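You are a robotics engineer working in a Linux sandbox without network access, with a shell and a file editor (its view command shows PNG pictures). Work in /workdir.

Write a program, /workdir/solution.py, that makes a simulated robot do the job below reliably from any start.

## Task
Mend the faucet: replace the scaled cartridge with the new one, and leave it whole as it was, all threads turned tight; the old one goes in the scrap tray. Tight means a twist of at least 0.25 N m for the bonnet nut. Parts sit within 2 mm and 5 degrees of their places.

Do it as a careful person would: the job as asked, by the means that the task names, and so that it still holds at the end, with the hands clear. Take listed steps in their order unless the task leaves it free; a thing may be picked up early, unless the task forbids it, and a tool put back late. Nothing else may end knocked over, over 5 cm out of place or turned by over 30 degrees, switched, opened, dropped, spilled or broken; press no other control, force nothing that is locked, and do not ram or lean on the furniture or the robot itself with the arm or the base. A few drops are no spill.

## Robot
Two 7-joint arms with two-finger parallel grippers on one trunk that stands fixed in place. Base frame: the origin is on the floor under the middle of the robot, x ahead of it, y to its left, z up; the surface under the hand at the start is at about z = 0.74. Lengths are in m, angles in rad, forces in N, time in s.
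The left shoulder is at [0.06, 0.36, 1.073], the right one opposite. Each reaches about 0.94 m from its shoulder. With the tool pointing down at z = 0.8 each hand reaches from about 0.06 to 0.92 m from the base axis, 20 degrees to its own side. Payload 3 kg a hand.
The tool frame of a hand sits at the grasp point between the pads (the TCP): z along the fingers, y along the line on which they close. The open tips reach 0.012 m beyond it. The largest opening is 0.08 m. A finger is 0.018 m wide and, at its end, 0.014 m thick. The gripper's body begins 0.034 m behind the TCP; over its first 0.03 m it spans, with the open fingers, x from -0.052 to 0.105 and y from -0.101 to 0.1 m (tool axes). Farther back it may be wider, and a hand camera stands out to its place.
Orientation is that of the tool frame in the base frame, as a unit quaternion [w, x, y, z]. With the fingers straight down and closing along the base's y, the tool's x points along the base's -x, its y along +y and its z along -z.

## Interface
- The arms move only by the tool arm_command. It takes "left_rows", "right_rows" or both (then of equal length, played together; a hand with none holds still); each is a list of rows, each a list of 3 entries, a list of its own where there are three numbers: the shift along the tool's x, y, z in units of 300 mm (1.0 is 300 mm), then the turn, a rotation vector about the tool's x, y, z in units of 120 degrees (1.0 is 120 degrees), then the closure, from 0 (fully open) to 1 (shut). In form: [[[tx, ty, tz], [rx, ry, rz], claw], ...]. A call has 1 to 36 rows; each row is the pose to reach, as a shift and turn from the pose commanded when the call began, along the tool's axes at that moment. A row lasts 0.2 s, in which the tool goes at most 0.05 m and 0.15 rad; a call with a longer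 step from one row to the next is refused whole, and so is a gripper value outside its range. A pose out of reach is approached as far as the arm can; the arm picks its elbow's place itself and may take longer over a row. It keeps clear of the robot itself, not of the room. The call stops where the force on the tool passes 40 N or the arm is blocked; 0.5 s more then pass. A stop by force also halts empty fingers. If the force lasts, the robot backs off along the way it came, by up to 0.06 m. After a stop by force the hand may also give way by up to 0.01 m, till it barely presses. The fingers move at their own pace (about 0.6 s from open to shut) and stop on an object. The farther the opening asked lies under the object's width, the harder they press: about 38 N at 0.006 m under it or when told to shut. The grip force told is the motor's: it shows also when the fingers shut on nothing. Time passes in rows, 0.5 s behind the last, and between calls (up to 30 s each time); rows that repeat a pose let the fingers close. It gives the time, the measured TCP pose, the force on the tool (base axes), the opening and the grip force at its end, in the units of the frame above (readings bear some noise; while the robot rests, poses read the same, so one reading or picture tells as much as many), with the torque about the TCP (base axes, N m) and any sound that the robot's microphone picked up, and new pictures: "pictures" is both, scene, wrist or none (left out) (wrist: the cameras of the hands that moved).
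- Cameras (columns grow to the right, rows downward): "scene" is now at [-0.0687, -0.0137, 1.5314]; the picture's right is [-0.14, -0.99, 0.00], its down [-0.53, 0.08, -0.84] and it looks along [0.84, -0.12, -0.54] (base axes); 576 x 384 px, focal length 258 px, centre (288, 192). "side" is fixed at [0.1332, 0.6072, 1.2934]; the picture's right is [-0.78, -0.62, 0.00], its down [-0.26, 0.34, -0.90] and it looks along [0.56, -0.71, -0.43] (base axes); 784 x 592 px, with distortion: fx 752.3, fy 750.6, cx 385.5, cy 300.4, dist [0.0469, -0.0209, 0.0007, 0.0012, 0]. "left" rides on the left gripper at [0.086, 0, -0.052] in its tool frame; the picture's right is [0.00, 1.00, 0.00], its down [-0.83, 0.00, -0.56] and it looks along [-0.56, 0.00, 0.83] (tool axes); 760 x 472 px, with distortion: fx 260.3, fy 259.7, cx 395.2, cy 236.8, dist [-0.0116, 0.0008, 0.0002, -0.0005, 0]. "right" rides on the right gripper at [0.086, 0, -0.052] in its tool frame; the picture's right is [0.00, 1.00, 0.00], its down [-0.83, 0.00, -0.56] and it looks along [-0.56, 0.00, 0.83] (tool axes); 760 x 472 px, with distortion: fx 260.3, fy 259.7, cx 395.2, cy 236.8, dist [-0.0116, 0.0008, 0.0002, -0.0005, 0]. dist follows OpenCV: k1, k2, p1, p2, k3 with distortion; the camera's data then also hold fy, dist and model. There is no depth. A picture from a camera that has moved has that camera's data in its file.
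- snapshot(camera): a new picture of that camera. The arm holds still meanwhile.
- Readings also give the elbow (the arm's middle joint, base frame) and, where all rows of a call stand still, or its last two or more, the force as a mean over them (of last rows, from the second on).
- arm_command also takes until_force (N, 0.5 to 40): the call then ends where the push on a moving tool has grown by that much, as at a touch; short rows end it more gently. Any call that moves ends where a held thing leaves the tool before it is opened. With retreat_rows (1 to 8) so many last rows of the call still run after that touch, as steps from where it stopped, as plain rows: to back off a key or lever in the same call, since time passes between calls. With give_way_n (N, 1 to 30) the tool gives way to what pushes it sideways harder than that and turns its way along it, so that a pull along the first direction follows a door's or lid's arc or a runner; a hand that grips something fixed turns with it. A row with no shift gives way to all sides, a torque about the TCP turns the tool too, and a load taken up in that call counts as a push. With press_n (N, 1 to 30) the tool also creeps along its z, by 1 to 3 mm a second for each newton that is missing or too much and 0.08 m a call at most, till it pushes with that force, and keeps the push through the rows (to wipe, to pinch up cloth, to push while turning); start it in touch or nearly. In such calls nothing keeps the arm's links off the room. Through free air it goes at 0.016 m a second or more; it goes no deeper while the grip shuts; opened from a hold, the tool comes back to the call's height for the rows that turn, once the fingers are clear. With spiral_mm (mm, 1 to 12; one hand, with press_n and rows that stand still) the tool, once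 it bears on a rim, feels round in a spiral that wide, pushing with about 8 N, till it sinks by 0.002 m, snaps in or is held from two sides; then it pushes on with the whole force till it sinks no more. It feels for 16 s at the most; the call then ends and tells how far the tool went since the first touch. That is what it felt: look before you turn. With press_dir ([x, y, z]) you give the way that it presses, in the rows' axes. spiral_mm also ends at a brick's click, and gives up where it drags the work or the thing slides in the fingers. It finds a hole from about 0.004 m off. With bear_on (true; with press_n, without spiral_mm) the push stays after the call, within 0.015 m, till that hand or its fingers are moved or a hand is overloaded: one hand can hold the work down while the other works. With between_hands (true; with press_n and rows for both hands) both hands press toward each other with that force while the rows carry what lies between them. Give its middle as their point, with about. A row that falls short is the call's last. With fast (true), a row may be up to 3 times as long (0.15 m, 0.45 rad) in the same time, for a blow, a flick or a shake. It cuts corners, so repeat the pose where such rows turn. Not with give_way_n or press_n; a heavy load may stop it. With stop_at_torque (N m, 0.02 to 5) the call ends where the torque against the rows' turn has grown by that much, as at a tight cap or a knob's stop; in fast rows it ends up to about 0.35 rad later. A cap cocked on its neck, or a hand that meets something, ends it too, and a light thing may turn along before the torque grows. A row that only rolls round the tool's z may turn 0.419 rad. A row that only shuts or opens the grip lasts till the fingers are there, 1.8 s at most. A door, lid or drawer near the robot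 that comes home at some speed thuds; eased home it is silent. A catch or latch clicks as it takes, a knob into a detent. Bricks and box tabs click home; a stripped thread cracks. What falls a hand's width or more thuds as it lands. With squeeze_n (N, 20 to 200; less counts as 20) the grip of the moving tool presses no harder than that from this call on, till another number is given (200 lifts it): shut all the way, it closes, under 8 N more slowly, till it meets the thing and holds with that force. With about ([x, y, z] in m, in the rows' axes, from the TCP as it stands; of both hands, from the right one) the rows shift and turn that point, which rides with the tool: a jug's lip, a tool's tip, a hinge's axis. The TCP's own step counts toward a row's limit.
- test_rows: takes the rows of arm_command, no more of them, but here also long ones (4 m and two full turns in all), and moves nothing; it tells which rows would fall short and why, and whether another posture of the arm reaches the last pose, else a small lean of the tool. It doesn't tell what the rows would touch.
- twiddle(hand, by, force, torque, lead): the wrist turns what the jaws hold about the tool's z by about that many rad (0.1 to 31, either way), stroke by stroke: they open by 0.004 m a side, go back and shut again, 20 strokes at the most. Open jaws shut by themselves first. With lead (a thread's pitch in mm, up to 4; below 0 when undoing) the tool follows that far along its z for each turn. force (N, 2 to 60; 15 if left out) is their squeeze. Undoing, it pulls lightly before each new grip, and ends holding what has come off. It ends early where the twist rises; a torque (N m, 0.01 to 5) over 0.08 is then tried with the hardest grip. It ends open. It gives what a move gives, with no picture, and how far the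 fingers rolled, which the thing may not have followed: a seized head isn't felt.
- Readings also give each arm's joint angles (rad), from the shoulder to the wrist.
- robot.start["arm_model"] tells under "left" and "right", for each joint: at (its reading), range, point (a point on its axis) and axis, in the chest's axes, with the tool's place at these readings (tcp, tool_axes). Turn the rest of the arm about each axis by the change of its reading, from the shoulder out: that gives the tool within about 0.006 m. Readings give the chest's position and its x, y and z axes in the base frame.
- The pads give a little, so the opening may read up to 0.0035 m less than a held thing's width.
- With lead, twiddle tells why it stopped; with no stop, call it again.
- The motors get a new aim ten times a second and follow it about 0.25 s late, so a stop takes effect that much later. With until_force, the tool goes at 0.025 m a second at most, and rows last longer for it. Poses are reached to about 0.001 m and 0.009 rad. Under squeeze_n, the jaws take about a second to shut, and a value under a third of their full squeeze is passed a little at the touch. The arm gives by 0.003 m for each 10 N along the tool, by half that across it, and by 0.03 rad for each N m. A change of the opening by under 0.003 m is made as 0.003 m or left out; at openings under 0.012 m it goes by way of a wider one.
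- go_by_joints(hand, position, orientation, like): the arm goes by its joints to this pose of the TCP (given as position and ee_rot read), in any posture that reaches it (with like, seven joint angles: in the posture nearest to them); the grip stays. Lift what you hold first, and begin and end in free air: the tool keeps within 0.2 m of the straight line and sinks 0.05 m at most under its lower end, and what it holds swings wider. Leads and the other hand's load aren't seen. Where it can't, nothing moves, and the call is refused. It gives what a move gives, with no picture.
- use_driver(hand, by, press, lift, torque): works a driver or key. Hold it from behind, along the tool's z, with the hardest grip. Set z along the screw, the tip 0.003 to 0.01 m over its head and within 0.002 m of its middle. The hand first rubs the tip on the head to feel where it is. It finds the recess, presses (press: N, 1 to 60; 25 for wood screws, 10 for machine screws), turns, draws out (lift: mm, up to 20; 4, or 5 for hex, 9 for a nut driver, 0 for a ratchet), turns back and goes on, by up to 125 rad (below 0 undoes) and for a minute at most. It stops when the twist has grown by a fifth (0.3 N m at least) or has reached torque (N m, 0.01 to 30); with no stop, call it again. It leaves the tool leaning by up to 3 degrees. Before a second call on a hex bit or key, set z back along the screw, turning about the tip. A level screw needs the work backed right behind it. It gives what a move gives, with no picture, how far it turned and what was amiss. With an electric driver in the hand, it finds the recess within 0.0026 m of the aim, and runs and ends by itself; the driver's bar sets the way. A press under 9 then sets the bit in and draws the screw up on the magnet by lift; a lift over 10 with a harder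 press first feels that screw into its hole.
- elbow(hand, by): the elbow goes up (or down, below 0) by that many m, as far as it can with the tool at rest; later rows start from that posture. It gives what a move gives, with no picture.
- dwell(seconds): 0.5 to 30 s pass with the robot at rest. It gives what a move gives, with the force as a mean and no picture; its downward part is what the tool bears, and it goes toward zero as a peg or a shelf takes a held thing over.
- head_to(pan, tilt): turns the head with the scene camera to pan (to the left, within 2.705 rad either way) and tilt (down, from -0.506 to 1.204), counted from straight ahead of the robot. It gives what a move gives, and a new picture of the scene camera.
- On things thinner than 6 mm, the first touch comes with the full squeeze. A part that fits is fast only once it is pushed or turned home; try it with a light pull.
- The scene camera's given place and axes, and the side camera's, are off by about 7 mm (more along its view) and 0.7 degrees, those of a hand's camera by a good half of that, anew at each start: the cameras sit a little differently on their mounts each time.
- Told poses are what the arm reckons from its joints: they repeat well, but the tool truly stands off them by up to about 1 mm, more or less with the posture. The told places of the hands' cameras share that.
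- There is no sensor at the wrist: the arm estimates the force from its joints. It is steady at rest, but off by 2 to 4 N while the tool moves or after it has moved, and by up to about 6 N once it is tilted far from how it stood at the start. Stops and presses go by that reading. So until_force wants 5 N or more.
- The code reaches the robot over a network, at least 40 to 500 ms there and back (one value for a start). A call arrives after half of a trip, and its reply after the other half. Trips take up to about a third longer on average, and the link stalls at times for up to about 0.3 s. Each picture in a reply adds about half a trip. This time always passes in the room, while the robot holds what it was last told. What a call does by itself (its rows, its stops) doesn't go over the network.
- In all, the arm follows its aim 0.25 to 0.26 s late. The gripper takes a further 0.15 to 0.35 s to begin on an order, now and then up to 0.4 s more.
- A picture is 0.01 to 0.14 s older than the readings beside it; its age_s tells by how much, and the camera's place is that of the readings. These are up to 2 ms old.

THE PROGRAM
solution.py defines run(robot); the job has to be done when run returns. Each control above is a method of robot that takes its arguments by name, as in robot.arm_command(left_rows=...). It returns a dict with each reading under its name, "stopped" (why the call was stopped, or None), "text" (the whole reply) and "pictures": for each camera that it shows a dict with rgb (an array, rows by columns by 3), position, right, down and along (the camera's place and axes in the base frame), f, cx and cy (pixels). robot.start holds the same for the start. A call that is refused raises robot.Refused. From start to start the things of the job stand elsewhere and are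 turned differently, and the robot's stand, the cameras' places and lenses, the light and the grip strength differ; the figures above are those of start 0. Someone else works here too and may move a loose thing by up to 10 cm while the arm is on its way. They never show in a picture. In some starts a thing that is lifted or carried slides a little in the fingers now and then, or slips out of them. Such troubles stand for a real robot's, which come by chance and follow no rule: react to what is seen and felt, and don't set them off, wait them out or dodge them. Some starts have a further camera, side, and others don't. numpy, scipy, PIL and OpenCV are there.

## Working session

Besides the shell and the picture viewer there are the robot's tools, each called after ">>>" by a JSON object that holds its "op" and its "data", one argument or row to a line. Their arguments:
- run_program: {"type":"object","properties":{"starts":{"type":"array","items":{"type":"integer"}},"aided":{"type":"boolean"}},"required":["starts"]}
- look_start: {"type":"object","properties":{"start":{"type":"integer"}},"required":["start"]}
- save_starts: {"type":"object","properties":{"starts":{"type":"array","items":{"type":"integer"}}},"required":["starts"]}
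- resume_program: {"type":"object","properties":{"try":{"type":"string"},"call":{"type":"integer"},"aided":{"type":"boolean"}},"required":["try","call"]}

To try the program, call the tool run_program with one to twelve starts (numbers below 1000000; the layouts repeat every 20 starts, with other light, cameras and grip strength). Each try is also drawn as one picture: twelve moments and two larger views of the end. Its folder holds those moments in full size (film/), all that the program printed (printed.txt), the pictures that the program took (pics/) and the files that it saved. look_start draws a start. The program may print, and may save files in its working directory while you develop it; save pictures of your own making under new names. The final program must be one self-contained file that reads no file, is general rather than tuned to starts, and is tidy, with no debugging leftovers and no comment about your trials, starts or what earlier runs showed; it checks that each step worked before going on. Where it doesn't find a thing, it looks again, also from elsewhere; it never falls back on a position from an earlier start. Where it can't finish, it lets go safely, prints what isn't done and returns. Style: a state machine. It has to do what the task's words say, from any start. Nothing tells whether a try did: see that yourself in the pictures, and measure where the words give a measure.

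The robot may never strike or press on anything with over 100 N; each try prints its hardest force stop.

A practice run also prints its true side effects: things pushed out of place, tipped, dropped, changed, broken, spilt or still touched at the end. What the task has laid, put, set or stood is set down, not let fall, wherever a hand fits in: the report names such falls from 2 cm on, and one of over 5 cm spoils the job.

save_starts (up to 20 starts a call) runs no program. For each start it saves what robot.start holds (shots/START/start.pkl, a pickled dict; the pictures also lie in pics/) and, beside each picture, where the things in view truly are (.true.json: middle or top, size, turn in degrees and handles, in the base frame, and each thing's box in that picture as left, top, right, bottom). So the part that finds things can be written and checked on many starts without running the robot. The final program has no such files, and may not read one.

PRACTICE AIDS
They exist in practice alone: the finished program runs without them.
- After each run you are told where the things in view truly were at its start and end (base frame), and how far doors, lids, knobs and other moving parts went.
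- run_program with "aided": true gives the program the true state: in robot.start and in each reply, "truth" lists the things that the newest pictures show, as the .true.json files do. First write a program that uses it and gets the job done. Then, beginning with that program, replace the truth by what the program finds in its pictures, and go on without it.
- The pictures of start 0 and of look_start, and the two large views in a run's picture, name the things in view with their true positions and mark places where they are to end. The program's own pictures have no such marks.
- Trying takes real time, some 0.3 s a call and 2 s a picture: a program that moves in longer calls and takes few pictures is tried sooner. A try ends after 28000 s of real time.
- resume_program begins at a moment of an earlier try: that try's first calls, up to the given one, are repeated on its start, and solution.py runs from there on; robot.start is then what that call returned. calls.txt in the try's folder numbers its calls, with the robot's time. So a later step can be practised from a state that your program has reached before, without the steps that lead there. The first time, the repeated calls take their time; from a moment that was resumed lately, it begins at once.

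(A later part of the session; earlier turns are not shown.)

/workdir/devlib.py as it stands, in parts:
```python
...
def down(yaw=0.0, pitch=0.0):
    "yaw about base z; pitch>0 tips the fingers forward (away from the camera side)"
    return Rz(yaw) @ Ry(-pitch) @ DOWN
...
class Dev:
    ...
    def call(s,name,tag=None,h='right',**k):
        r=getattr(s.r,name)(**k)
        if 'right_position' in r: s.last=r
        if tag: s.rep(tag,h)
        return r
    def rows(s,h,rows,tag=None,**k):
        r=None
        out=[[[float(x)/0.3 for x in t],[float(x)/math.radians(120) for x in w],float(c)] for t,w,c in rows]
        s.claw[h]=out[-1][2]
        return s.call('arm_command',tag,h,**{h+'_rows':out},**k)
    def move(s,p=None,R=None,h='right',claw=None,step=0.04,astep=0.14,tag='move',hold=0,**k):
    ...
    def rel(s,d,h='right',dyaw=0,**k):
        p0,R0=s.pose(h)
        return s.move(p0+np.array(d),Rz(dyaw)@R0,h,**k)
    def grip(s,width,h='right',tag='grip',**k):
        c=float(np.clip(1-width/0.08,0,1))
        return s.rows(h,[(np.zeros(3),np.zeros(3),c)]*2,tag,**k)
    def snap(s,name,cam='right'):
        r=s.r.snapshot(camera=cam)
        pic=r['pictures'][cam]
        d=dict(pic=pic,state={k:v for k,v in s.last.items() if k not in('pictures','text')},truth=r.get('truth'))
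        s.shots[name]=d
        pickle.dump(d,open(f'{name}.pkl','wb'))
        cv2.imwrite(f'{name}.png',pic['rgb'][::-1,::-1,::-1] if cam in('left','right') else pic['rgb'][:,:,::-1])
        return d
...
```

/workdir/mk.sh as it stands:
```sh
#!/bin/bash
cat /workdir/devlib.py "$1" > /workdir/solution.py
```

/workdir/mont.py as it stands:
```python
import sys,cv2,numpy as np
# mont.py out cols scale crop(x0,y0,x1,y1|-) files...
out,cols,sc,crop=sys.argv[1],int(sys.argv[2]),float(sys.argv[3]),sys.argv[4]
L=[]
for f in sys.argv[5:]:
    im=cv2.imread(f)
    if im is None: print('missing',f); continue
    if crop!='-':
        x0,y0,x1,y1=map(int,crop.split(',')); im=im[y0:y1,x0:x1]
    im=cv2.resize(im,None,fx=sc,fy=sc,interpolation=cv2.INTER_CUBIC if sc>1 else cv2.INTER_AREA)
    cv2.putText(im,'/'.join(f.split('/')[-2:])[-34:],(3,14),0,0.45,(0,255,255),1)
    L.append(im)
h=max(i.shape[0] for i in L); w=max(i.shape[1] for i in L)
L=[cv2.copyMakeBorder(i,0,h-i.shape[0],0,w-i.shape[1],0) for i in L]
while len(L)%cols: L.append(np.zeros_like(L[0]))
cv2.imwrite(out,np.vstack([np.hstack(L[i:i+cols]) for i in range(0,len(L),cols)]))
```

View /workdir/v/b.png

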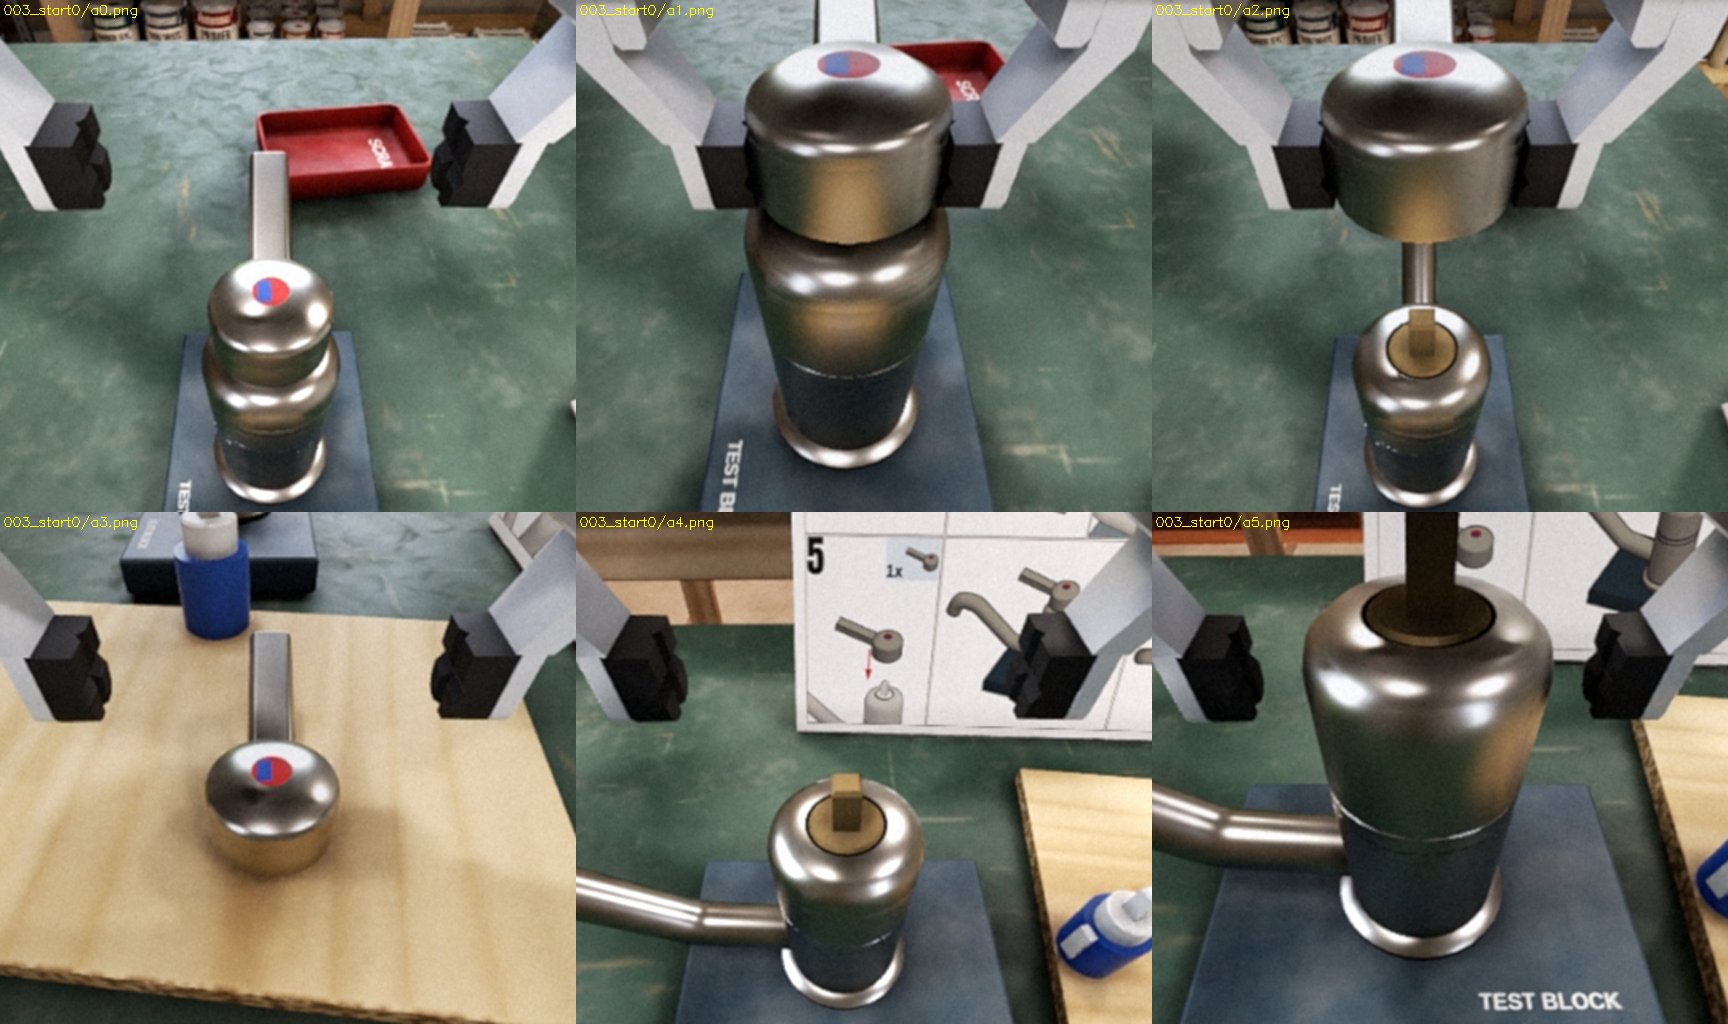

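```bash
cd /workdir; cat >> devlib.py <<'EOF'
def tr(D,name,names=None):
    d=D.snap(name)
    for t in d['truth'] or []:
        if t['name'] not in('scrap tray','faucet leaflet','old faucet','faucet parts board') and (names is None or any(n in t['name'] for n in names)): print('   T',name,t['name'],t['centre'],'yaw',t['yaw'],'tilt',t['tilt'],t['foot_top_z'])
EOF
cat > ex/e3.py <<'EOF'
def run(robot):
    D=Dev(robot)
    F=np.array([0.632,-0.099])
    D.move([F[0],F[1],0.859],down(0,0))
    D.grip(0); tr(D,'a1',['dome','nut'])
    D.rel([0,0,0.003],step=0.002,hold=2)
    tr(D,'a2',['dome','nut'])
    D.move([F[0],F[1],0.859],down(0,0))
    for i in range(8):
        D.rel([0,0,0],dyaw=0.15,astep=0.05,hold=2)
    tr(D,'a3',['dome','nut'])
    D.rel([0,0,0.003],step=0.002,hold=2)
    tr(D,'a4',['dome','nut'])
EOF
./mk.sh ex/e3.py
```

```text
(no output)
```

>>> {"op": "resume_program", "data": {
  "try": "003_start0",
  "call": 27,
  "aided": true
}}

```text
start 0: the program ran to its end; ended at 53 s after 17 calls; force stops 0; side effects: faucet cover is still touched; picture: runs/004_start0/film.png
truly, at the start (base frame, m): new cartridge middle [0.633, -0.238, 0.785], turned -165.0 degrees; trim dome middle [0.632, -0.099, 0.852], turned -90.0 degrees; faucet handle middle [0.632, -0.073, 0.891], turned -90.0 degrees; scrap tray top [0.707, 0.223, 0.744], turned -83.0 degrees; scrap tray middle [0.707, 0.223, 0.755], turned -83.0 degrees; faucet parts board middle [0.64, -0.328, 0.746], turned -97.0 degrees; old faucet middle [0.632, -0.05, 0.797], turned -90.0 degrees
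truly, at the end (base frame, m): new cartridge middle [0.634, -0.238, 0.785], turned -165.0 degrees; trim dome middle [0.632, -0.099, 0.858], turned -21.0 degrees; faucet handle middle [0.661, -0.352, 0.768], turned -90.0 degrees; scaled cartridge middle [0.631, -0.099, 0.858], turned -90.0 degrees; scrap tray top [0.707, 0.223, 0.744], turned -83.0 degrees; old faucet middle [0.632, -0.05, 0.797], turned -90.0 degrees; faucet parts board middle [0.641, -0.328, 0.746], turned -97.0 degrees; faucet leaflet middle [0.924, -0.276, 0.873], turned -92.0 degrees; scrap tray middle [0.707, 0.223, 0.755], turned -83.0 degrees
[move] t=34.6 p=[ 0.6321 -0.0994  0.8584] yaw=-0.1 z=[ 0.     0.004 -1.   ] F=[-0.5, 1.9, 2.8] T=[-0.28, 0.01, 0.06] w=0.08 g=0.1 j7=0.459 stop=None
[grip] t=36.5 p=[ 0.6322 -0.0991  0.8586] yaw=-0.1 z=[ 0.     0.004 -1.   ] F=[-1.1, 1.0, 2.4] T=[-0.15, -0.07, 0.06] w=0.0556 g=38.2 j7=0.461 stop=None
   T a1 bonnet nut [0.632, -0.099, 0.849] yaw -90.0 tilt 0 [0.836, 0.863]
   T a1 trim dome [0.632, -0.099, 0.852] yaw -90.0 tilt 0 [0.832, 0.871]
[move] t=38.0 p=[ 0.6322 -0.0991  0.8586] yaw=-0.1 z=[ 0.     0.004 -1.   ] F=[-0.2, 1.7, -5.8] T=[-0.14, -0.07, 0.04] w=0.0556 g=38.5 j7=0.461 stop=None
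   T a2 bonnet nut [0.632, -0.099, 0.849] yaw -90.0 tilt 0 [0.836, 0.863]
   T a2 trim dome [0.632, -0.099, 0.852] yaw -90.0 tilt 0 [0.832, 0.871]
[move] t=39.1 p=[ 0.6322 -0.0991  0.8586] yaw=-0.1 z=[ 0.     0.002 -1.   ] F=[-1.1, 1.5, -6.5] T=[-0.17, -0.07, 0.04] w=0.0556 g=38.1 j7=0.461 stop=None
[move] t=40.7 p=[ 0.6316 -0.0998  0.8622] yaw=8.7 z=[ 0.0063 -0.0035 -1.    ] F=[-1.8, 1.7, -0.3] T=[-0.25, -0.19, -0.01] w=0.0556 g=38.1 j7=0.326 stop=None
      heard: pop
[move] t=42.3 p=[ 0.6318 -0.0998  0.8619] yaw=17.1 z=[-0.002  -0.0003 -1.    ] F=[-0.1, -0.8, -0.4] T=[0.05, 0.05, 0.03] w=0.0556 g=38.2 j7=0.187 stop=None
[move] t=43.8 p=[ 0.632  -0.0994  0.8619] yaw=25.8 z=[-0.0019 -0.0004 -1.    ] F=[0.1, 1.4, -0.1] T=[-0.2, 0.1, 0.08] w=0.0556 g=38.0 j7=0.051 stop=None
[move] t=45.4 p=[ 0.6321 -0.0996  0.8617] yaw=34.4 z=[ 0.0006 -0.0019 -1.    ] F=[0.2, 2.2, 0.1] T=[-0.1, 0.13, -0.05] w=0.0556 g=37.5 j7=-0.086 stop=None
[move] t=47.0 p=[ 0.6322 -0.0995  0.8623] yaw=43.0 z=[ 0.0007 -0.0019 -1.    ] F=[0.2, -0.9, -0.9] T=[0.05, 0.1, -0.08] w=0.0556 g=37.9 j7=-0.222 stop=None
[move] t=48.6 p=[ 0.6321 -0.0995  0.8618] yaw=51.7 z=[ 0.0009 -0.0018 -1.    ] F=[0.1, 0.0, -0.3] T=[-0.08, 0.12, 0.04] w=0.0556 g=37.9 j7=-0.358 stop=None
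[move] t=50.2 p=[ 0.6317 -0.0987  0.8613] yaw=60.0 z=[ 0.001  -0.0017 -1.    ] F=[-0.9, 0.4, 0.0] T=[0.02, 0.02, 0.04] w=0.0556 g=37.6 j7=-0.489 stop=None
[move] t=51.8 p=[ 0.6317 -0.099   0.8618] yaw=68.8 z=[ 0.0023 -0.0033 -1.    ] F=[-0.2, -1.9, -0.8] T=[0.22, 0.07, -0.08] w=0.0556 g=38.1 j7=-0.628 stop=None
   T a3 trim dome [0.632, -0.099, 0.855] yaw -21.0 tilt 0 [0.835, 0.875]
[move] t=53.3 p=[ 0.6318 -0.0991  0.8651] yaw=68.8 z=[ 0.0023 -0.0033 -1.    ] F=[-0.9, -0.8, -1.9] T=[0.06, -0.03, -0.2] w=0.0556 g=38.0 j7=-0.63 stop=None
   T a4 trim dome [0.632, -0.099, 0.858] yaw -21.0 tilt 0 [0.839, 0.878]
```

```bash
cd /workdir; cat > ex/e4.py <<'EOF'
def run(robot):
    D=Dev(robot)
    F=np.array([0.632,-0.099])
    D.move([F[0],F[1],0.859],down(0,0))
    D.grip(0)
    D.rel([0,0,0.012],step=0.001,hold=2)
    D.rel([0,0,0.07]); tr(D,'a1',['dome','nut'])
    D.move([0.56,-0.33,0.94],down(0,0))
    D.move([0.56,-0.33,0.79],down(0,0))
    D.rel([0,0,-0.03],until_force=6,step=0.005)
    D.grip(0.08)
    D.rel([0,0,0.05]); tr(D,'a2',['dome'])
    D.move([0.56,-0.33,0.94],down(0,0))
    D.move([F[0],F[1],0.92],down(0,0)); tr(D,'a3',['nut'])
    D.move([F[0],F[1],0.859],down(0,0),step=0.02);D.move([F[0],F[1],0.859],down(0,0),step=0.02); tr(D,'a4',['nut'])
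    D.grip(0)
    for i in range(4):
        D.rel([0,0,0],dyaw=0.05,astep=0.05,hold=2)
    tr(D,'a5',['nut'])
    D.call('twiddle','tw',hand='right',by=-6.28,force=40,lead=-1.5)
    tr(D,'a6',['nut'])
EOF
./mk.sh ex/e4.py
```

```text
(no output)
```

>>> {"op": "resume_program", "data": {
  "try": "003_start0",
  "call": 27,
  "aided": true
}}

```text
start 0: the program ran to its end; ended at 94 s after 25 calls; force stops 0; side effects: none; picture: runs/005_start0/film.png
truly, at the start (base frame, m): new cartridge middle [0.633, -0.238, 0.785], turned -165.0 degrees; trim dome middle [0.632, -0.099, 0.852], turned -90.0 degrees; faucet handle middle [0.632, -0.073, 0.891], turned -90.0 degrees; scrap tray top [0.707, 0.223, 0.744], turned -83.0 degrees; scrap tray middle [0.707, 0.223, 0.755], turned -83.0 degrees; faucet parts board middle [0.64, -0.328, 0.746], turned -97.0 degrees; old faucet middle [0.632, -0.05, 0.797], turned -90.0 degrees
truly, at the end (base frame, m): new cartridge middle [0.634, -0.238, 0.785], turned -165.0 degrees; bonnet nut middle [0.632, -0.099, 0.851], turned -93.0 degrees; trim dome middle [0.561, -0.328, 0.771], turned -90.0 degrees; faucet handle middle [0.661, -0.352, 0.768], turned -90.0 degrees; scaled cartridge middle [0.631, -0.099, 0.858], turned -90.0 degrees; scrap tray top [0.707, 0.223, 0.744], turned -83.0 degrees; old faucet middle [0.632, -0.05, 0.797], turned -90.0 degrees; faucet parts board middle [0.641, -0.328, 0.746], turned -97.0 degrees; faucet leaflet middle [0.924, -0.276, 0.873], turned -92.0 degrees; scrap tray middle [0.707, 0.223, 0.755], turned -83.0 degrees
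ool changed by as much as was asked; the commanded pose now lies on the row's line, as far along as the tool got
      stopped in row 5 (right hand): the force on the tool changed by as much as was asked; the commanded pose now lies on the row's line, as far along as the tool got
[grip] t=47.5 p=[ 0.561  -0.3283  0.7782] yaw=0.0 z=[ 0.002 -0.002 -1.   ] F=[-1.1, 0.2, 1.1] T=[-0.04, -0.12, 0.09] w=0.0796 g=0.1 j7=0.037 stop=None
[move] t=48.5 p=[ 0.5605 -0.3284  0.8277] yaw=0.0 z=[ 0.002 -0.002 -1.   ] F=[0.5, 1.0, -2.0] T=[-0.26, 0.18, 0.05] w=0.0796 g=0.1 j7=0.045 stop=None
   T a2 trim dome [0.561, -0.328, 0.771] yaw -90.0 tilt 0 [0.752, 0.791]
[move] t=49.8 p=[ 0.5604 -0.3314  0.9406] yaw=0.0 z=[ 0.002 -0.002 -1.   ] F=[1.1, 0.7, -1.2] T=[-0.18, 0.23, -0.16] w=0.0796 g=0.1 j7=0.056 stop=None
[move] t=51.8 p=[ 0.6312 -0.0985  0.9206] yaw=-0.1 z=[-0.004  0.004 -1.   ] F=[-0.6, 0.5, 0.3] T=[-0.05, -0.05, 0.03] w=0.0796 g=0.1 j7=0.459 stop=None
   T a3 bonnet nut [0.632, -0.099, 0.849] yaw -90.0 tilt 0 [0.836, 0.863]
[move] t=53.3 p=[ 0.6324 -0.0981  0.8593] yaw=-0.1 z=[-0.002  0.006 -1.   ] F=[-0.1, 0.5, 1.5] T=[-0.07, 0.1, -0.02] w=0.0796 g=0.1 j7=0.464 stop=None
[move] t=54.1 p=[ 0.6321 -0.0993  0.859 ] yaw=0.3 z=[-0.002 -0.004 -1.   ] F=[-0.5, 0.5, 1.5] T=[-0.09, 0.09, 0.06] w=0.0796 g=0.1 j7=0.463 stop=None
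   T a4 bonnet nut [0.632, -0.099, 0.849] yaw -90.0 tilt 0 [0.836, 0.863]
[grip] t=56.3 p=[ 0.6315 -0.0992  0.8589] yaw=0.5 z=[ 0.002 -0.004 -1.   ] F=[-1.2, -0.1, 1.4] T=[0.4, 0.01, 0.29] w=0.0485 g=37.8 j7=0.466 stop=None
[move] t=57.5 p=[ 0.6315 -0.0992  0.8589] yaw=2.6 z=[ 0.002 -0.002 -1.   ] F=[0.6, 0.1, 0.7] T=[0.1, 0.24, -0.38] w=0.0485 g=38.0 j7=0.429 stop=None
[move] t=58.7 p=[ 0.6318 -0.0992  0.8588] yaw=5.5 z=[ 0.002   0.0001 -1.    ] F=[2.3, -1.2, -0.5] T=[0.46, 0.46, 0.02] w=0.0483 g=37.1 j7=0.38 stop=None
[move] t=59.9 p=[ 0.632  -0.0991  0.859 ] yaw=8.8 z=[ 0.002   0.0002 -1.    ] F=[1.8, -0.2, -1.5] T=[0.35, 0.33, 0.15] w=0.0481 g=35.9 j7=0.33 stop=None
[move] t=61.1 p=[ 0.6317 -0.0991  0.859 ] yaw=11.8 z=[ 0.  0. -1.] F=[-0.2, -0.5, -0.8] T=[0.33, 0.05, 0.22] w=0.0477 g=34.3 j7=0.281 stop=None
   T a5 bonnet nut [0.632, -0.099, 0.849] yaw -90.0 tilt 0 [0.836, 0.863]
[tw] t=94.3 p=[ 0.6317 -0.0994  0.8608] yaw=-168.5 z=[ 0.0119  0.0213 -0.9997] F=[1.0, 0.9, 0.1] T=[-0.06, 0.13, -0.01] w=0.072 g=0.0 j7=-2.571 stop=None
      fingers rolled: -6.283 | strokes: 4
   T a6 bonnet nut [0.632, -0.099, 0.851] yaw -93.0 tilt 0 [0.837, 0.864]
```

```bash
cd /workdir; tail -1 runs/005_start0/calls.txt; python3 mont.py v/b.png 3 1.6 200,20,560,340 runs/005_start0/a?.png
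```

```text
52 94.4 s snapshot
```

View /workdir/v/b.png

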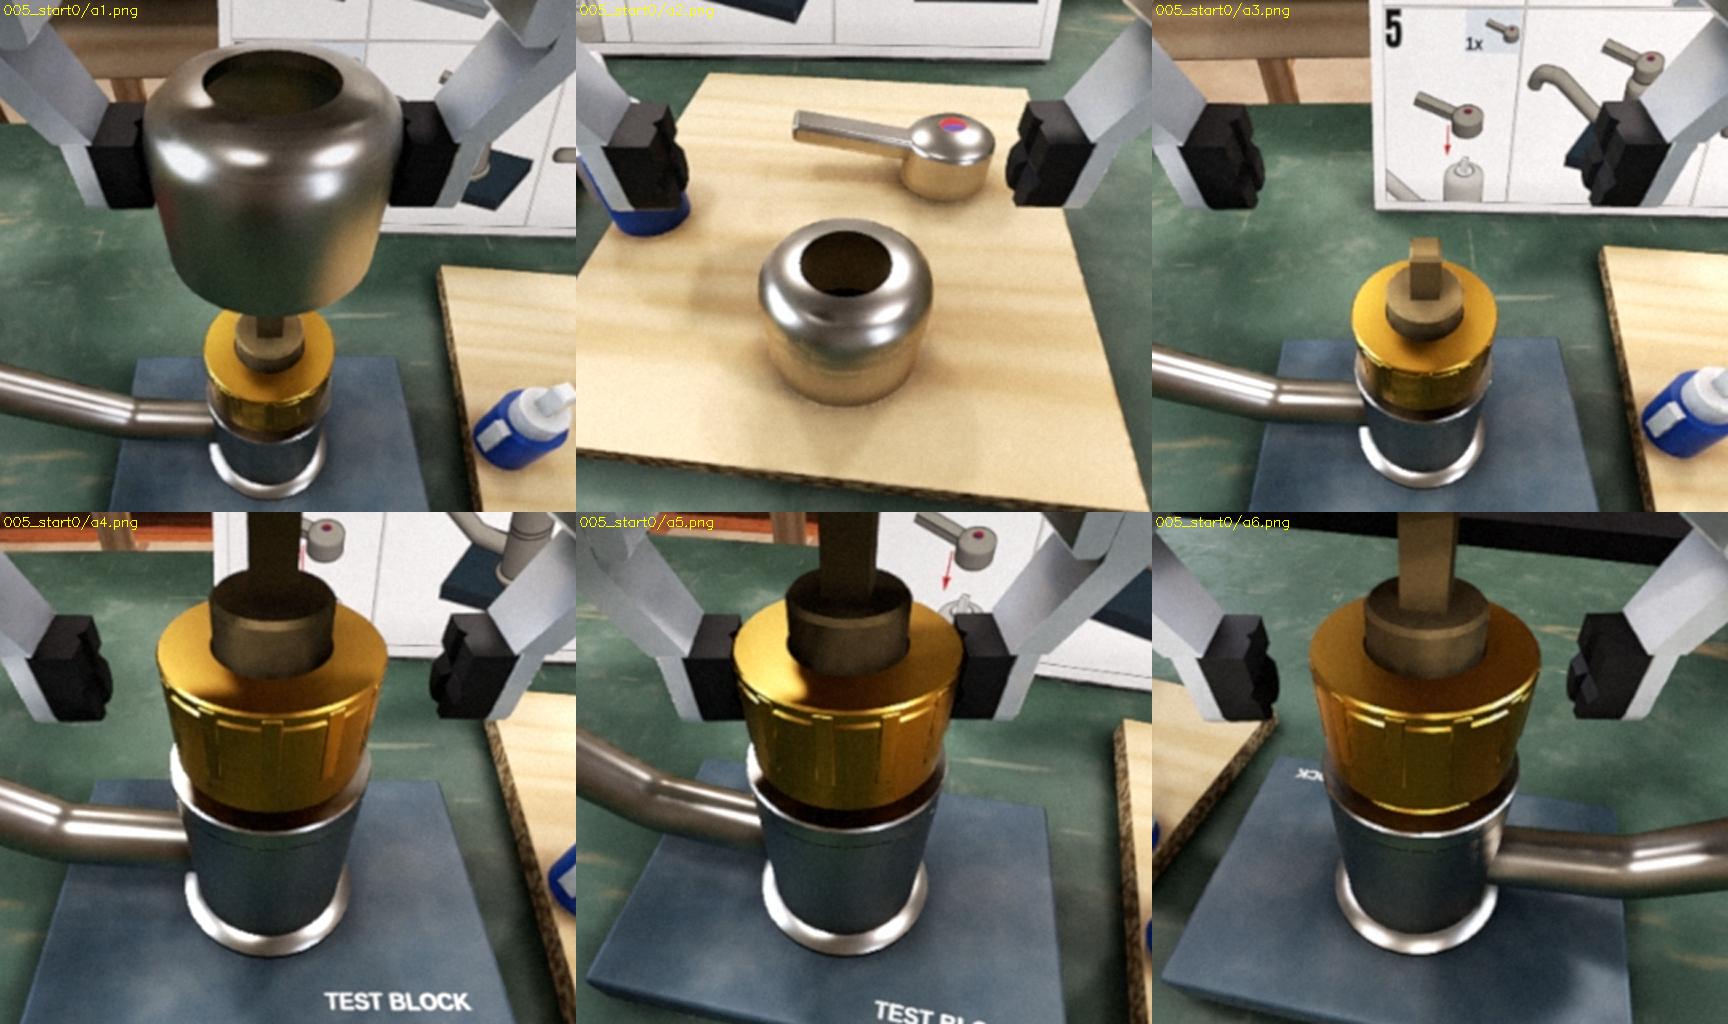

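```bash
cd /workdir; cat > ex/e5.py <<'EOF'
def run(robot):
    D=Dev(robot); D.claw['right']=0.1
    F=np.array([0.632,-0.099])
    for i in range(5):
        D.call('twiddle','tw',hand='right',by=-6.28,force=30,lead=-1.5)
        tr(D,f'a{i}',['nut'])
        if D.last['right_finger_force']>5: break
    print(D.last['text'])
EOF
./mk.sh ex/e5.py; cat runs/005_start0/printed.txt | head -8 | cut -c1-200
```

```text
[move] t=34.6 p=[ 0.6315 -0.0994  0.8584] yaw=-0.1 z=[ 0.     0.004 -1.   ] F=[-0.5, 1.9, 3.2] T=[-0.28, 0.03, 0.1] w=0.08 g=0.3 j7=0.459 stop=None
[grip] t=36.5 p=[ 0.6316 -0.0991  0.8584] yaw=-0.1 z=[ 0.     0.004 -1.   ] F=[-1.2, 1.1, 2.6] T=[-0.15, -0.06, 0.09] w=0.0556 g=38.2 j7=0.461 stop=None
[move] t=40.1 p=[ 0.6322 -0.0999  0.87  ] yaw=-0.1 z=[ 0.     0.004 -1.   ] F=[-0.8, -0.1, 0.8] T=[0.01, 0.14, -0.05] w=0.0556 g=37.6 j7=0.457 stop=None
      heard: pop
[move] t=41.0 p=[ 0.6315 -0.0992  0.9406] yaw=-0.1 z=[ 0.     0.002 -1.   ] F=[1.2, 0.8, -1.2] T=[-0.09, 0.22, -0.04] w=0.0556 g=38.2 j7=0.452 stop=None
   T a1 bonnet nut [0.632, -0.099, 0.849] yaw -90.0 tilt 0 [0.836, 0.863]
   T a1 trim dome [0.632, -0.099, 0.934] yaw -90.0 tilt 0 [0.914, 0.953]
[move] t=43.2 p=[ 0.5603 -0.3312  0.9395] yaw=0.0 z=[ 0.002 -0.002 -1.   ] F=[1.4, 1.4, -0.7] T=[-0.21, 0.32, 0.08] w=0.0556 g=38.1 j7=0.056 stop=None
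```

>>> {"op": "resume_program", "data": {
  "try": "005_start0",
  "call": 52,
  "aided": true
}}

```text
start 0: the program ran to its end; ended at 219 s after 8 calls; force stops 0; side effects: faucet nut is still touched; picture: runs/006_start0/film.png
truly, at the start (base frame, m): new cartridge middle [0.633, -0.238, 0.785], turned -165.0 degrees; trim dome middle [0.632, -0.099, 0.852], turned -90.0 degrees; faucet handle middle [0.632, -0.073, 0.891], turned -90.0 degrees; scrap tray top [0.707, 0.223, 0.744], turned -83.0 degrees; scrap tray middle [0.707, 0.223, 0.755], turned -83.0 degrees; faucet parts board middle [0.64, -0.328, 0.746], turned -97.0 degrees; old faucet middle [0.632, -0.05, 0.797], turned -90.0 degrees
truly, at the end (base frame, m): new cartridge middle [0.634, -0.238, 0.785], turned -165.0 degrees; bonnet nut middle [0.632, -0.099, 0.861], turned 137.0 degrees; trim dome middle [0.561, -0.328, 0.771], turned -90.0 degrees; faucet handle middle [0.661, -0.352, 0.768], turned -90.0 degrees; scaled cartridge middle [0.63, -0.099, 0.858], turned -90.0 degrees; scrap tray top [0.707, 0.223, 0.744], turned -83.0 degrees; old faucet middle [0.632, -0.05, 0.797], turned -90.0 degrees; faucet parts board middle [0.641, -0.328, 0.746], turned -97.0 degrees; faucet leaflet middle [0.924, -0.276, 0.873], turned -92.0 degrees; scrap tray middle [0.707, 0.223, 0.755], turned -83.0 degrees
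[tw] t=129.6 p=[ 0.6317 -0.0993  0.8621] yaw=-168.2 z=[ 0.0063  0.0167 -0.9998] F=[0.1, 0.6, 0.3] T=[-0.02, -0.01, 0.12] w=0.0712 g=0.0 j7=-2.578 stop=None
      fingers rolled: -6.283 | strokes: 3
   T a0 bonnet nut [0.632, -0.099, 0.852] yaw -93.0 tilt 0 [0.839, 0.866]
[tw] t=164.6 p=[ 0.6317 -0.0995  0.8643] yaw=-167.8 z=[-0.0011  0.0099 -0.9999] F=[1.7, -0.4, -1.3] T=[0.04, 0.25, -0.02] w=0.0712 g=0.0 j7=-2.587 stop=None
      fingers rolled: -6.283 | strokes: 3
   T a1 bonnet nut [0.632, -0.099, 0.854] yaw -93.0 tilt 0 [0.84, 0.867]
[tw] t=199.6 p=[ 0.6321 -0.0992  0.8657] yaw=-167.8 z=[-0.0097 -0.0031 -0.9999] F=[-1.0, 0.6, -2.0] T=[-0.05, -0.03, 0.02] w=0.0712 g=0.0 j7=-2.587 stop=None
      fingers rolled: -6.283 | strokes: 3
   T a2 bonnet nut [0.632, -0.099, 0.855] yaw -93.0 tilt 0 [0.842, 0.869]
[tw] t=219.0 p=[ 0.6316 -0.1     0.8711] yaw=-117.7 z=[-0.0086 -0.0052 -1.    ] F=[-0.7, -0.1, -1.9] T=[0.03, -0.04, -0.06] w=0.047 g=28.7 j7=-3.386 stop=it has come off its thread and is still held
      fingers rolled: -4.014 | strokes: 2 | stopped: it has come off its thread and is still held
   T a3 bonnet nut [0.632, -0.099, 0.861] yaw 137.0 tilt 1 [0.847, 0.875]
t: 219.0
left_position: [0.56, 0.1821, 1.1008]
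left_ee_rot: [0.0, 0.001, 1.0, 0.0]
left_wrist_force: [0.3, 0.1, 0.2]
left_wrist_torque: [0.1, -0.01, -0.03]
left_width: 0.08
left_finger_force: 0.0
left_joint angles: [0.253, -0.072, 0.086, 2.077, 0.007, 1.136, 0.335]
left_elbow: [0.115, 0.3379, 1.394]
right_position: [0.6316, -0.1, 0.8711]
right_ee_rot: [0.0, 0.856, 0.517, -0.005]
right_wrist_force: [-0.7, -0.1, -1.9]
right_wrist_torque: [0.03, -0.04, -0.06]
right_width: 0.047
right_finger_force: 28.7
right_joint angles: [-0.321, 0.703, 0.824, 1.873, -0.668, 0.878, -3.386]
right_elbow: [0.314, -0.3799, 1.278]
chest position: [-0.0, 0.0001, 1.0731]
chest axes: [[1.0, 0.0, 0.0], [0.0, 1.0, 0.0], [0.0, 0.0, 1.0]]
head pan, tilt: [-0.143, 0.565]
fingers rolled: -4.014
strokes: 2
stopped: it has come off its thread and is still held
```

```bash
cd /workdir; ls . runs; tail -2 runs/006_start0/calls.txt
cat > ex/e6.py <<'EOF'
def run(robot):
    D=Dev(robot)
    F=np.array([0.632,-0.099])
    D.grip(0)
    D.rel([0,0,0.07],step=0.01); tr(D,'a1',['scaled','nut'])
    D.move([F[0],F[1],0.94],down(math.radians(120),0))
    D.move([F[0],F[1],0.94],down(0,0))
    D.move([0.72,-0.30,0.94],down(0,0))
    D.move([0.72,-0.30,0.79],down(0,0))
    D.rel([0,0,-0.03],until_force=6,step=0.005)
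    D.grip(0.08)
    D.rel([0,0,0.05]); tr(D,'a2',['nut'])
    D.move([0.72,-0.30,0.94],down(0,0))
    D.move([F[0],F[1],0.92],down(0,0)); tr(D,'a3',['scaled'])
    D.move([F[0],F[1],0.868],down(0,0),step=0.02);D.move([F[0],F[1],0.868],down(0,0),step=0.02); tr(D,'a4',['scaled'])
    D.grip(0)
    for i in range(4):
        D.rel([0,0,0.003],step=0.002,hold=2)
    D.rel([0,0,0.06],step=0.01)
    tr(D,'a5',['scaled'])
    D.move([F[0]+0.06,F[1],0.92],down(0,0)); tr(D,'a6',['scaled'])
EOF
./mk.sh ex/e6.py
```

```text
.:
devlib.py
ex
mk.sh
mont.py
pics
runs
shots
solution.py
start0
v

runs:
002_start0
003_start0
004_start0
005_start0
006_start0
59 219.0 s twiddle
60 219.1 s snapshot
```

>>> {"op": "resume_program", "data": {
  "try": "006_start0",
  "call": 60,
  "aided": true
}}

```text
start 0: the program ran to its end; ended at 252 s after 26 calls; force stops 0; side effects: old cartridge is still touched; picture: runs/007_start0/film.png
truly, at the start (base frame, m): new cartridge middle [0.633, -0.238, 0.785], turned -165.0 degrees; trim dome middle [0.632, -0.099, 0.852], turned -90.0 degrees; faucet handle middle [0.632, -0.073, 0.891], turned -90.0 degrees; scrap tray top [0.707, 0.223, 0.744], turned -83.0 degrees; scrap tray middle [0.707, 0.223, 0.755], turned -83.0 degrees; faucet parts board middle [0.64, -0.328, 0.746], turned -97.0 degrees; old faucet middle [0.632, -0.05, 0.797], turned -90.0 degrees
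truly, at the end (base frame, m): new cartridge middle [0.634, -0.238, 0.785], turned -165.0 degrees; bonnet nut middle [0.72, -0.3, 0.765], turned -105.0 degrees; trim dome middle [0.561, -0.328, 0.771], turned -90.0 degrees; faucet handle middle [0.661, -0.352, 0.768], turned -90.0 degrees; scaled cartridge middle [0.69, -0.099, 0.91], turned -90.0 degrees; scrap tray top [0.707, 0.223, 0.744], turned -83.0 degrees; old faucet middle [0.632, -0.05, 0.797], turned -90.0 degrees; faucet parts board middle [0.641, -0.328, 0.746], turned -97.0 degrees; faucet leaflet middle [0.924, -0.276, 0.873], turned -92.0 degrees; scrap tray middle [0.707, 0.223, 0.755], turned -83.0 degrees
hand): the force on the tool changed by as much as was asked; the commanded pose now lies on the row's line, as far along as the tool got
[grip] t=236.1 p=[ 0.72   -0.3002  0.7752] yaw=-0.1 z=[ 0.     0.002 -1.   ] F=[-0.3, 0.2, 1.5] T=[-0.14, 0.08, 0.02] w=0.08 g=0.1 j7=0.152 stop=None
[move] t=237.1 p=[ 0.7195 -0.2997  0.8244] yaw=-0.1 z=[ 0.     0.002 -1.   ] F=[-0.4, -1.4, -0.7] T=[0.14, 0.09, 0.02] w=0.08 g=0.1 j7=0.147 stop=None
   T a2 bonnet nut [0.72, -0.3, 0.765] yaw -105.0 tilt 0 [0.752, 0.779]
[move] t=238.4 p=[ 0.721  -0.3     0.9406] yaw=-0.1 z=[-0.002  0.002 -1.   ] F=[0.5, 0.7, -0.8] T=[-0.05, 0.21, 0.02] w=0.08 g=0.1 j7=0.131 stop=None
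[move] t=240.2 p=[ 0.6308 -0.099   0.9188] yaw=0.2 z=[-0.002 -0.006 -1.   ] F=[0.3, -0.4, 0.6] T=[-0.07, 0.09, -0.02] w=0.08 g=0.1 j7=0.499 stop=None
   T a3 scaled cartridge [0.63, -0.099, 0.858] yaw -90.0 tilt 0 [0.825, 0.891]
[move] t=241.5 p=[ 0.6323 -0.0991  0.869 ] yaw=-0.2 z=[-0.002  0.004 -1.   ] F=[-1.0, 2.5, 0.9] T=[-0.28, 0.02, 0.05] w=0.08 g=0.1 j7=0.51 stop=None
[move] t=242.3 p=[ 0.6325 -0.0993  0.8677] yaw=0.3 z=[ 0.006  0.002 -1.   ] F=[0.8, 0.3, -0.4] T=[-0.02, 0.16, 0.04] w=0.08 g=0.0 j7=0.506 stop=None
   T a4 scaled cartridge [0.63, -0.099, 0.858] yaw -90.0 tilt 0 [0.825, 0.891]
[grip] t=243.8 p=[ 0.6319 -0.0989  0.8679] yaw=0.2 z=[ 0.006 -0.004 -1.   ] F=[0.2, -1.0, 0.7] T=[0.08, 0.03, 0.0] w=0.0332 g=37.7 j7=0.513 stop=None
[move] t=245.2 p=[ 0.6318 -0.099   0.8707] yaw=0.2 z=[ 0.006 -0.004 -1.   ] F=[-1.8, -0.9, -1.5] T=[0.04, -0.13, -0.04] w=0.0332 g=38.4 j7=0.511 stop=None
[move] t=246.6 p=[ 0.6317 -0.0992  0.8735] yaw=0.2 z=[ 0.006 -0.004 -1.   ] F=[1.0, -2.2, -2.1] T=[0.17, 0.04, -0.14] w=0.0332 g=38.0 j7=0.511 stop=None
[move] t=248.0 p=[ 0.632  -0.0992  0.8764] yaw=0.2 z=[ 0.006 -0.004 -1.   ] F=[-0.6, -1.2, -1.8] T=[-0.01, -0.01, -0.11] w=0.0332 g=38.2 j7=0.51 stop=None
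[move] t=249.4 p=[ 0.6319 -0.0991  0.8797] yaw=0.2 z=[ 0.006 -0.004 -1.   ] F=[-1.7, 0.8, -3.3] T=[-0.12, -0.07, -0.13] w=0.0332 g=38.0 j7=0.508 stop=None
[move] t=251.1 p=[ 0.6324 -0.099   0.9392] yaw=0.3 z=[ 0.006 -0.004 -1.   ] F=[-0.2, -0.4, -1.9] T=[0.0, 0.09, -0.01] w=0.0332 g=38.0 j7=0.49 stop=None
   T a5 scaled cartridge [0.631, -0.099, 0.93] yaw -90.0 tilt 0 [0.897, 0.963]
[move] t=252.3 p=[ 0.6916 -0.0996  0.9202] yaw=-0.3 z=[-0.002  0.004 -1.   ] F=[-1.1, 1.6, -0.5] T=[-0.29, -0.13, -0.11] w=0.0332 g=39.3 j7=0.457 stop=None
   T a6 scaled cartridge [0.69, -0.099, 0.91] yaw -90.0 tilt 0 [0.877, 0.943]
```

```bash
cd /workdir; tail -1 runs/007_start0/calls.txt; python3 mont.py v/b.png 3 1.5 200,20,560,400 runs/007_start0/a?.png
```

```text
86 252.3 s snapshot
```

View /workdir/v/b.png

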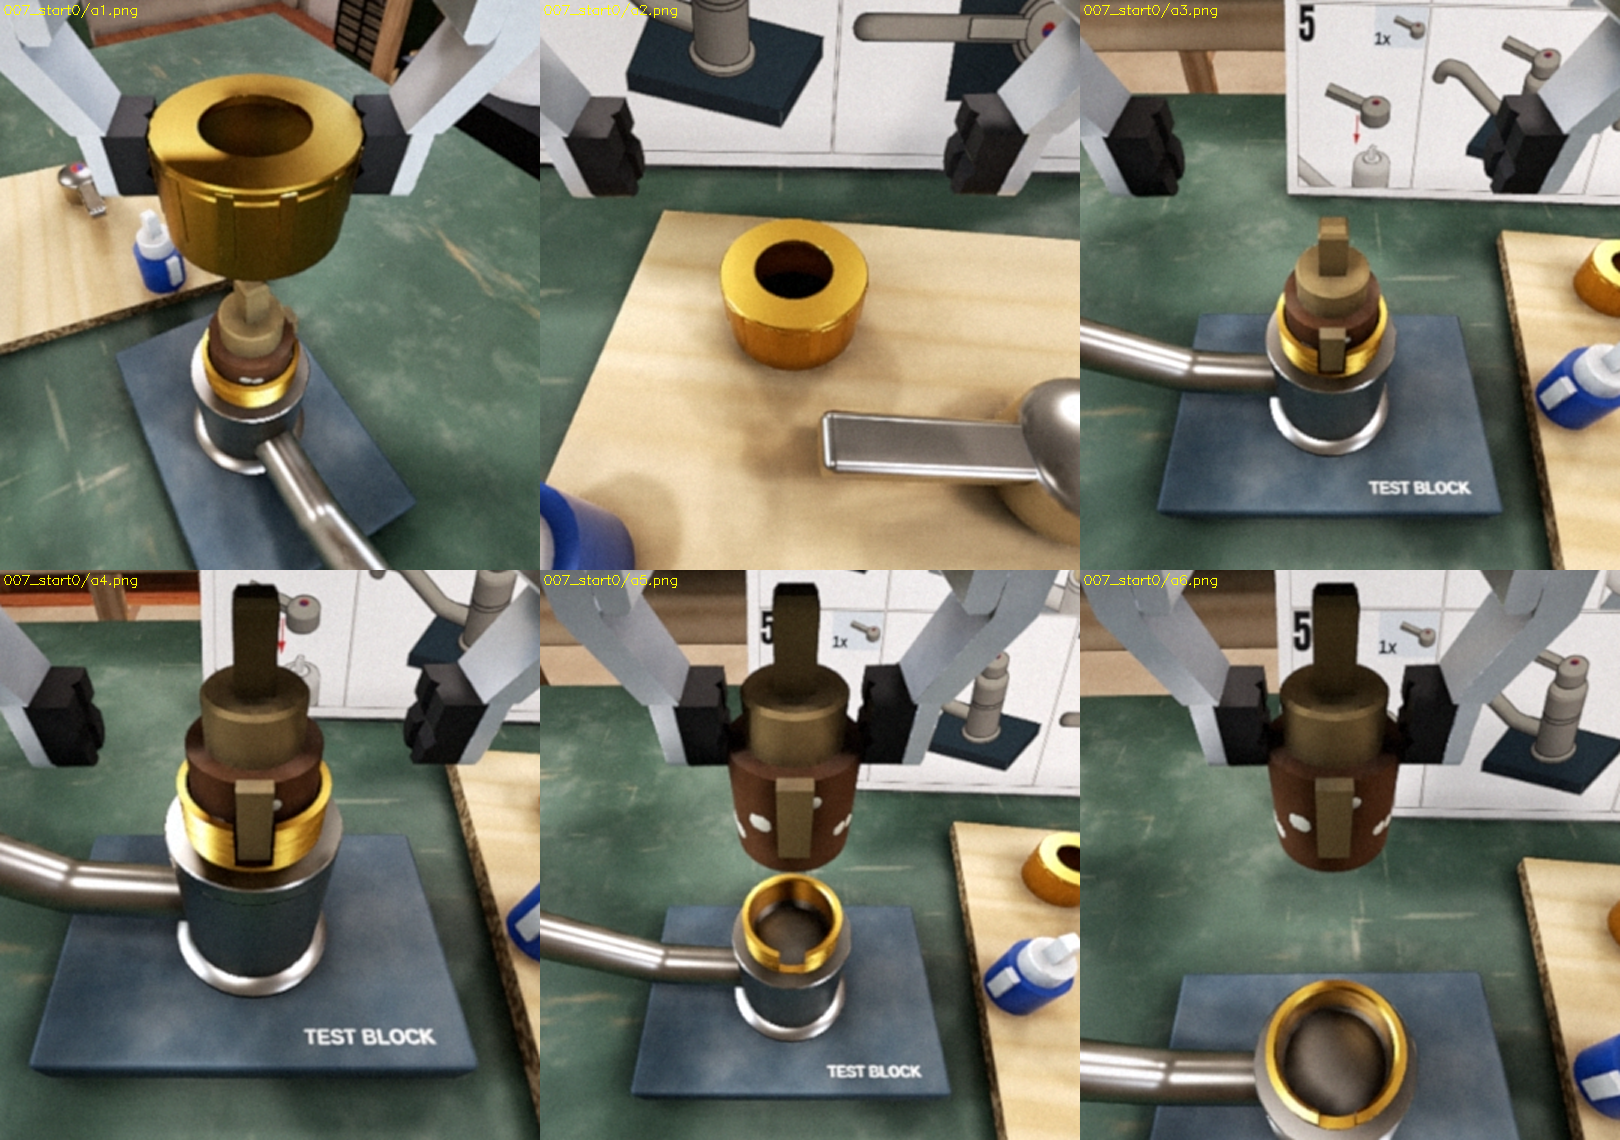

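```bash
cd /workdir
cat > ex/e7.py <<'EOF'
def run(robot):
    D=Dev(robot)
    F=np.array([0.632,-0.099]); C=np.array([0.634,-0.238])
    D.move([0.5,-0.099,0.95],down(0,0),tag=None)
    D.move([0.5,-0.099,0.80],down(0,0),tag=None)
    D.rel([0,0,-0.03],until_force=6,step=0.005,tag=None)
    D.grip(0.08,tag=None)
    D.move([0.5,-0.099,0.95],down(0,0))
    z=np.zeros(3)
    for i in range(2): D.rows('right',[(z,z,0)],'zero')
    for i in range(5): D.rows('right',[(np.array([0.0003,0,0]),z,0)],'x-.3')
    for i in range(5): D.rows('right',[(np.array([0,0.0003,0]),z,0)],'y+.3')
    for i in range(4): D.rows('right',[(z,np.array([0.003,0,0]),0)],'rx')
    Y=math.radians(-165+90)
    D.move([C[0],C[1],0.95],down(Y,0),tag=None)
    D.move([C[0],C[1],0.85],down(Y,0),tag=None,claw=0.6)
    D.move([C[0],C[1],0.812],down(Y,0),step=0.01)
    D.grip(0); tr(D,'a1',['new'])
    D.rel([0,0,0.14],tag=None);
    D.move([F[0],F[1],0.95],down(0,0),tag=None); 
    D.move([F[0],F[1],0.92],down(0,0)); tr(D,'a2',['new'])
    D.rel([0,0,-0.045],until_force=6,step=0.005); tr(D,'a3',['new'])
EOF
./mk.sh ex/e7.py
```

```text
(no output)
```

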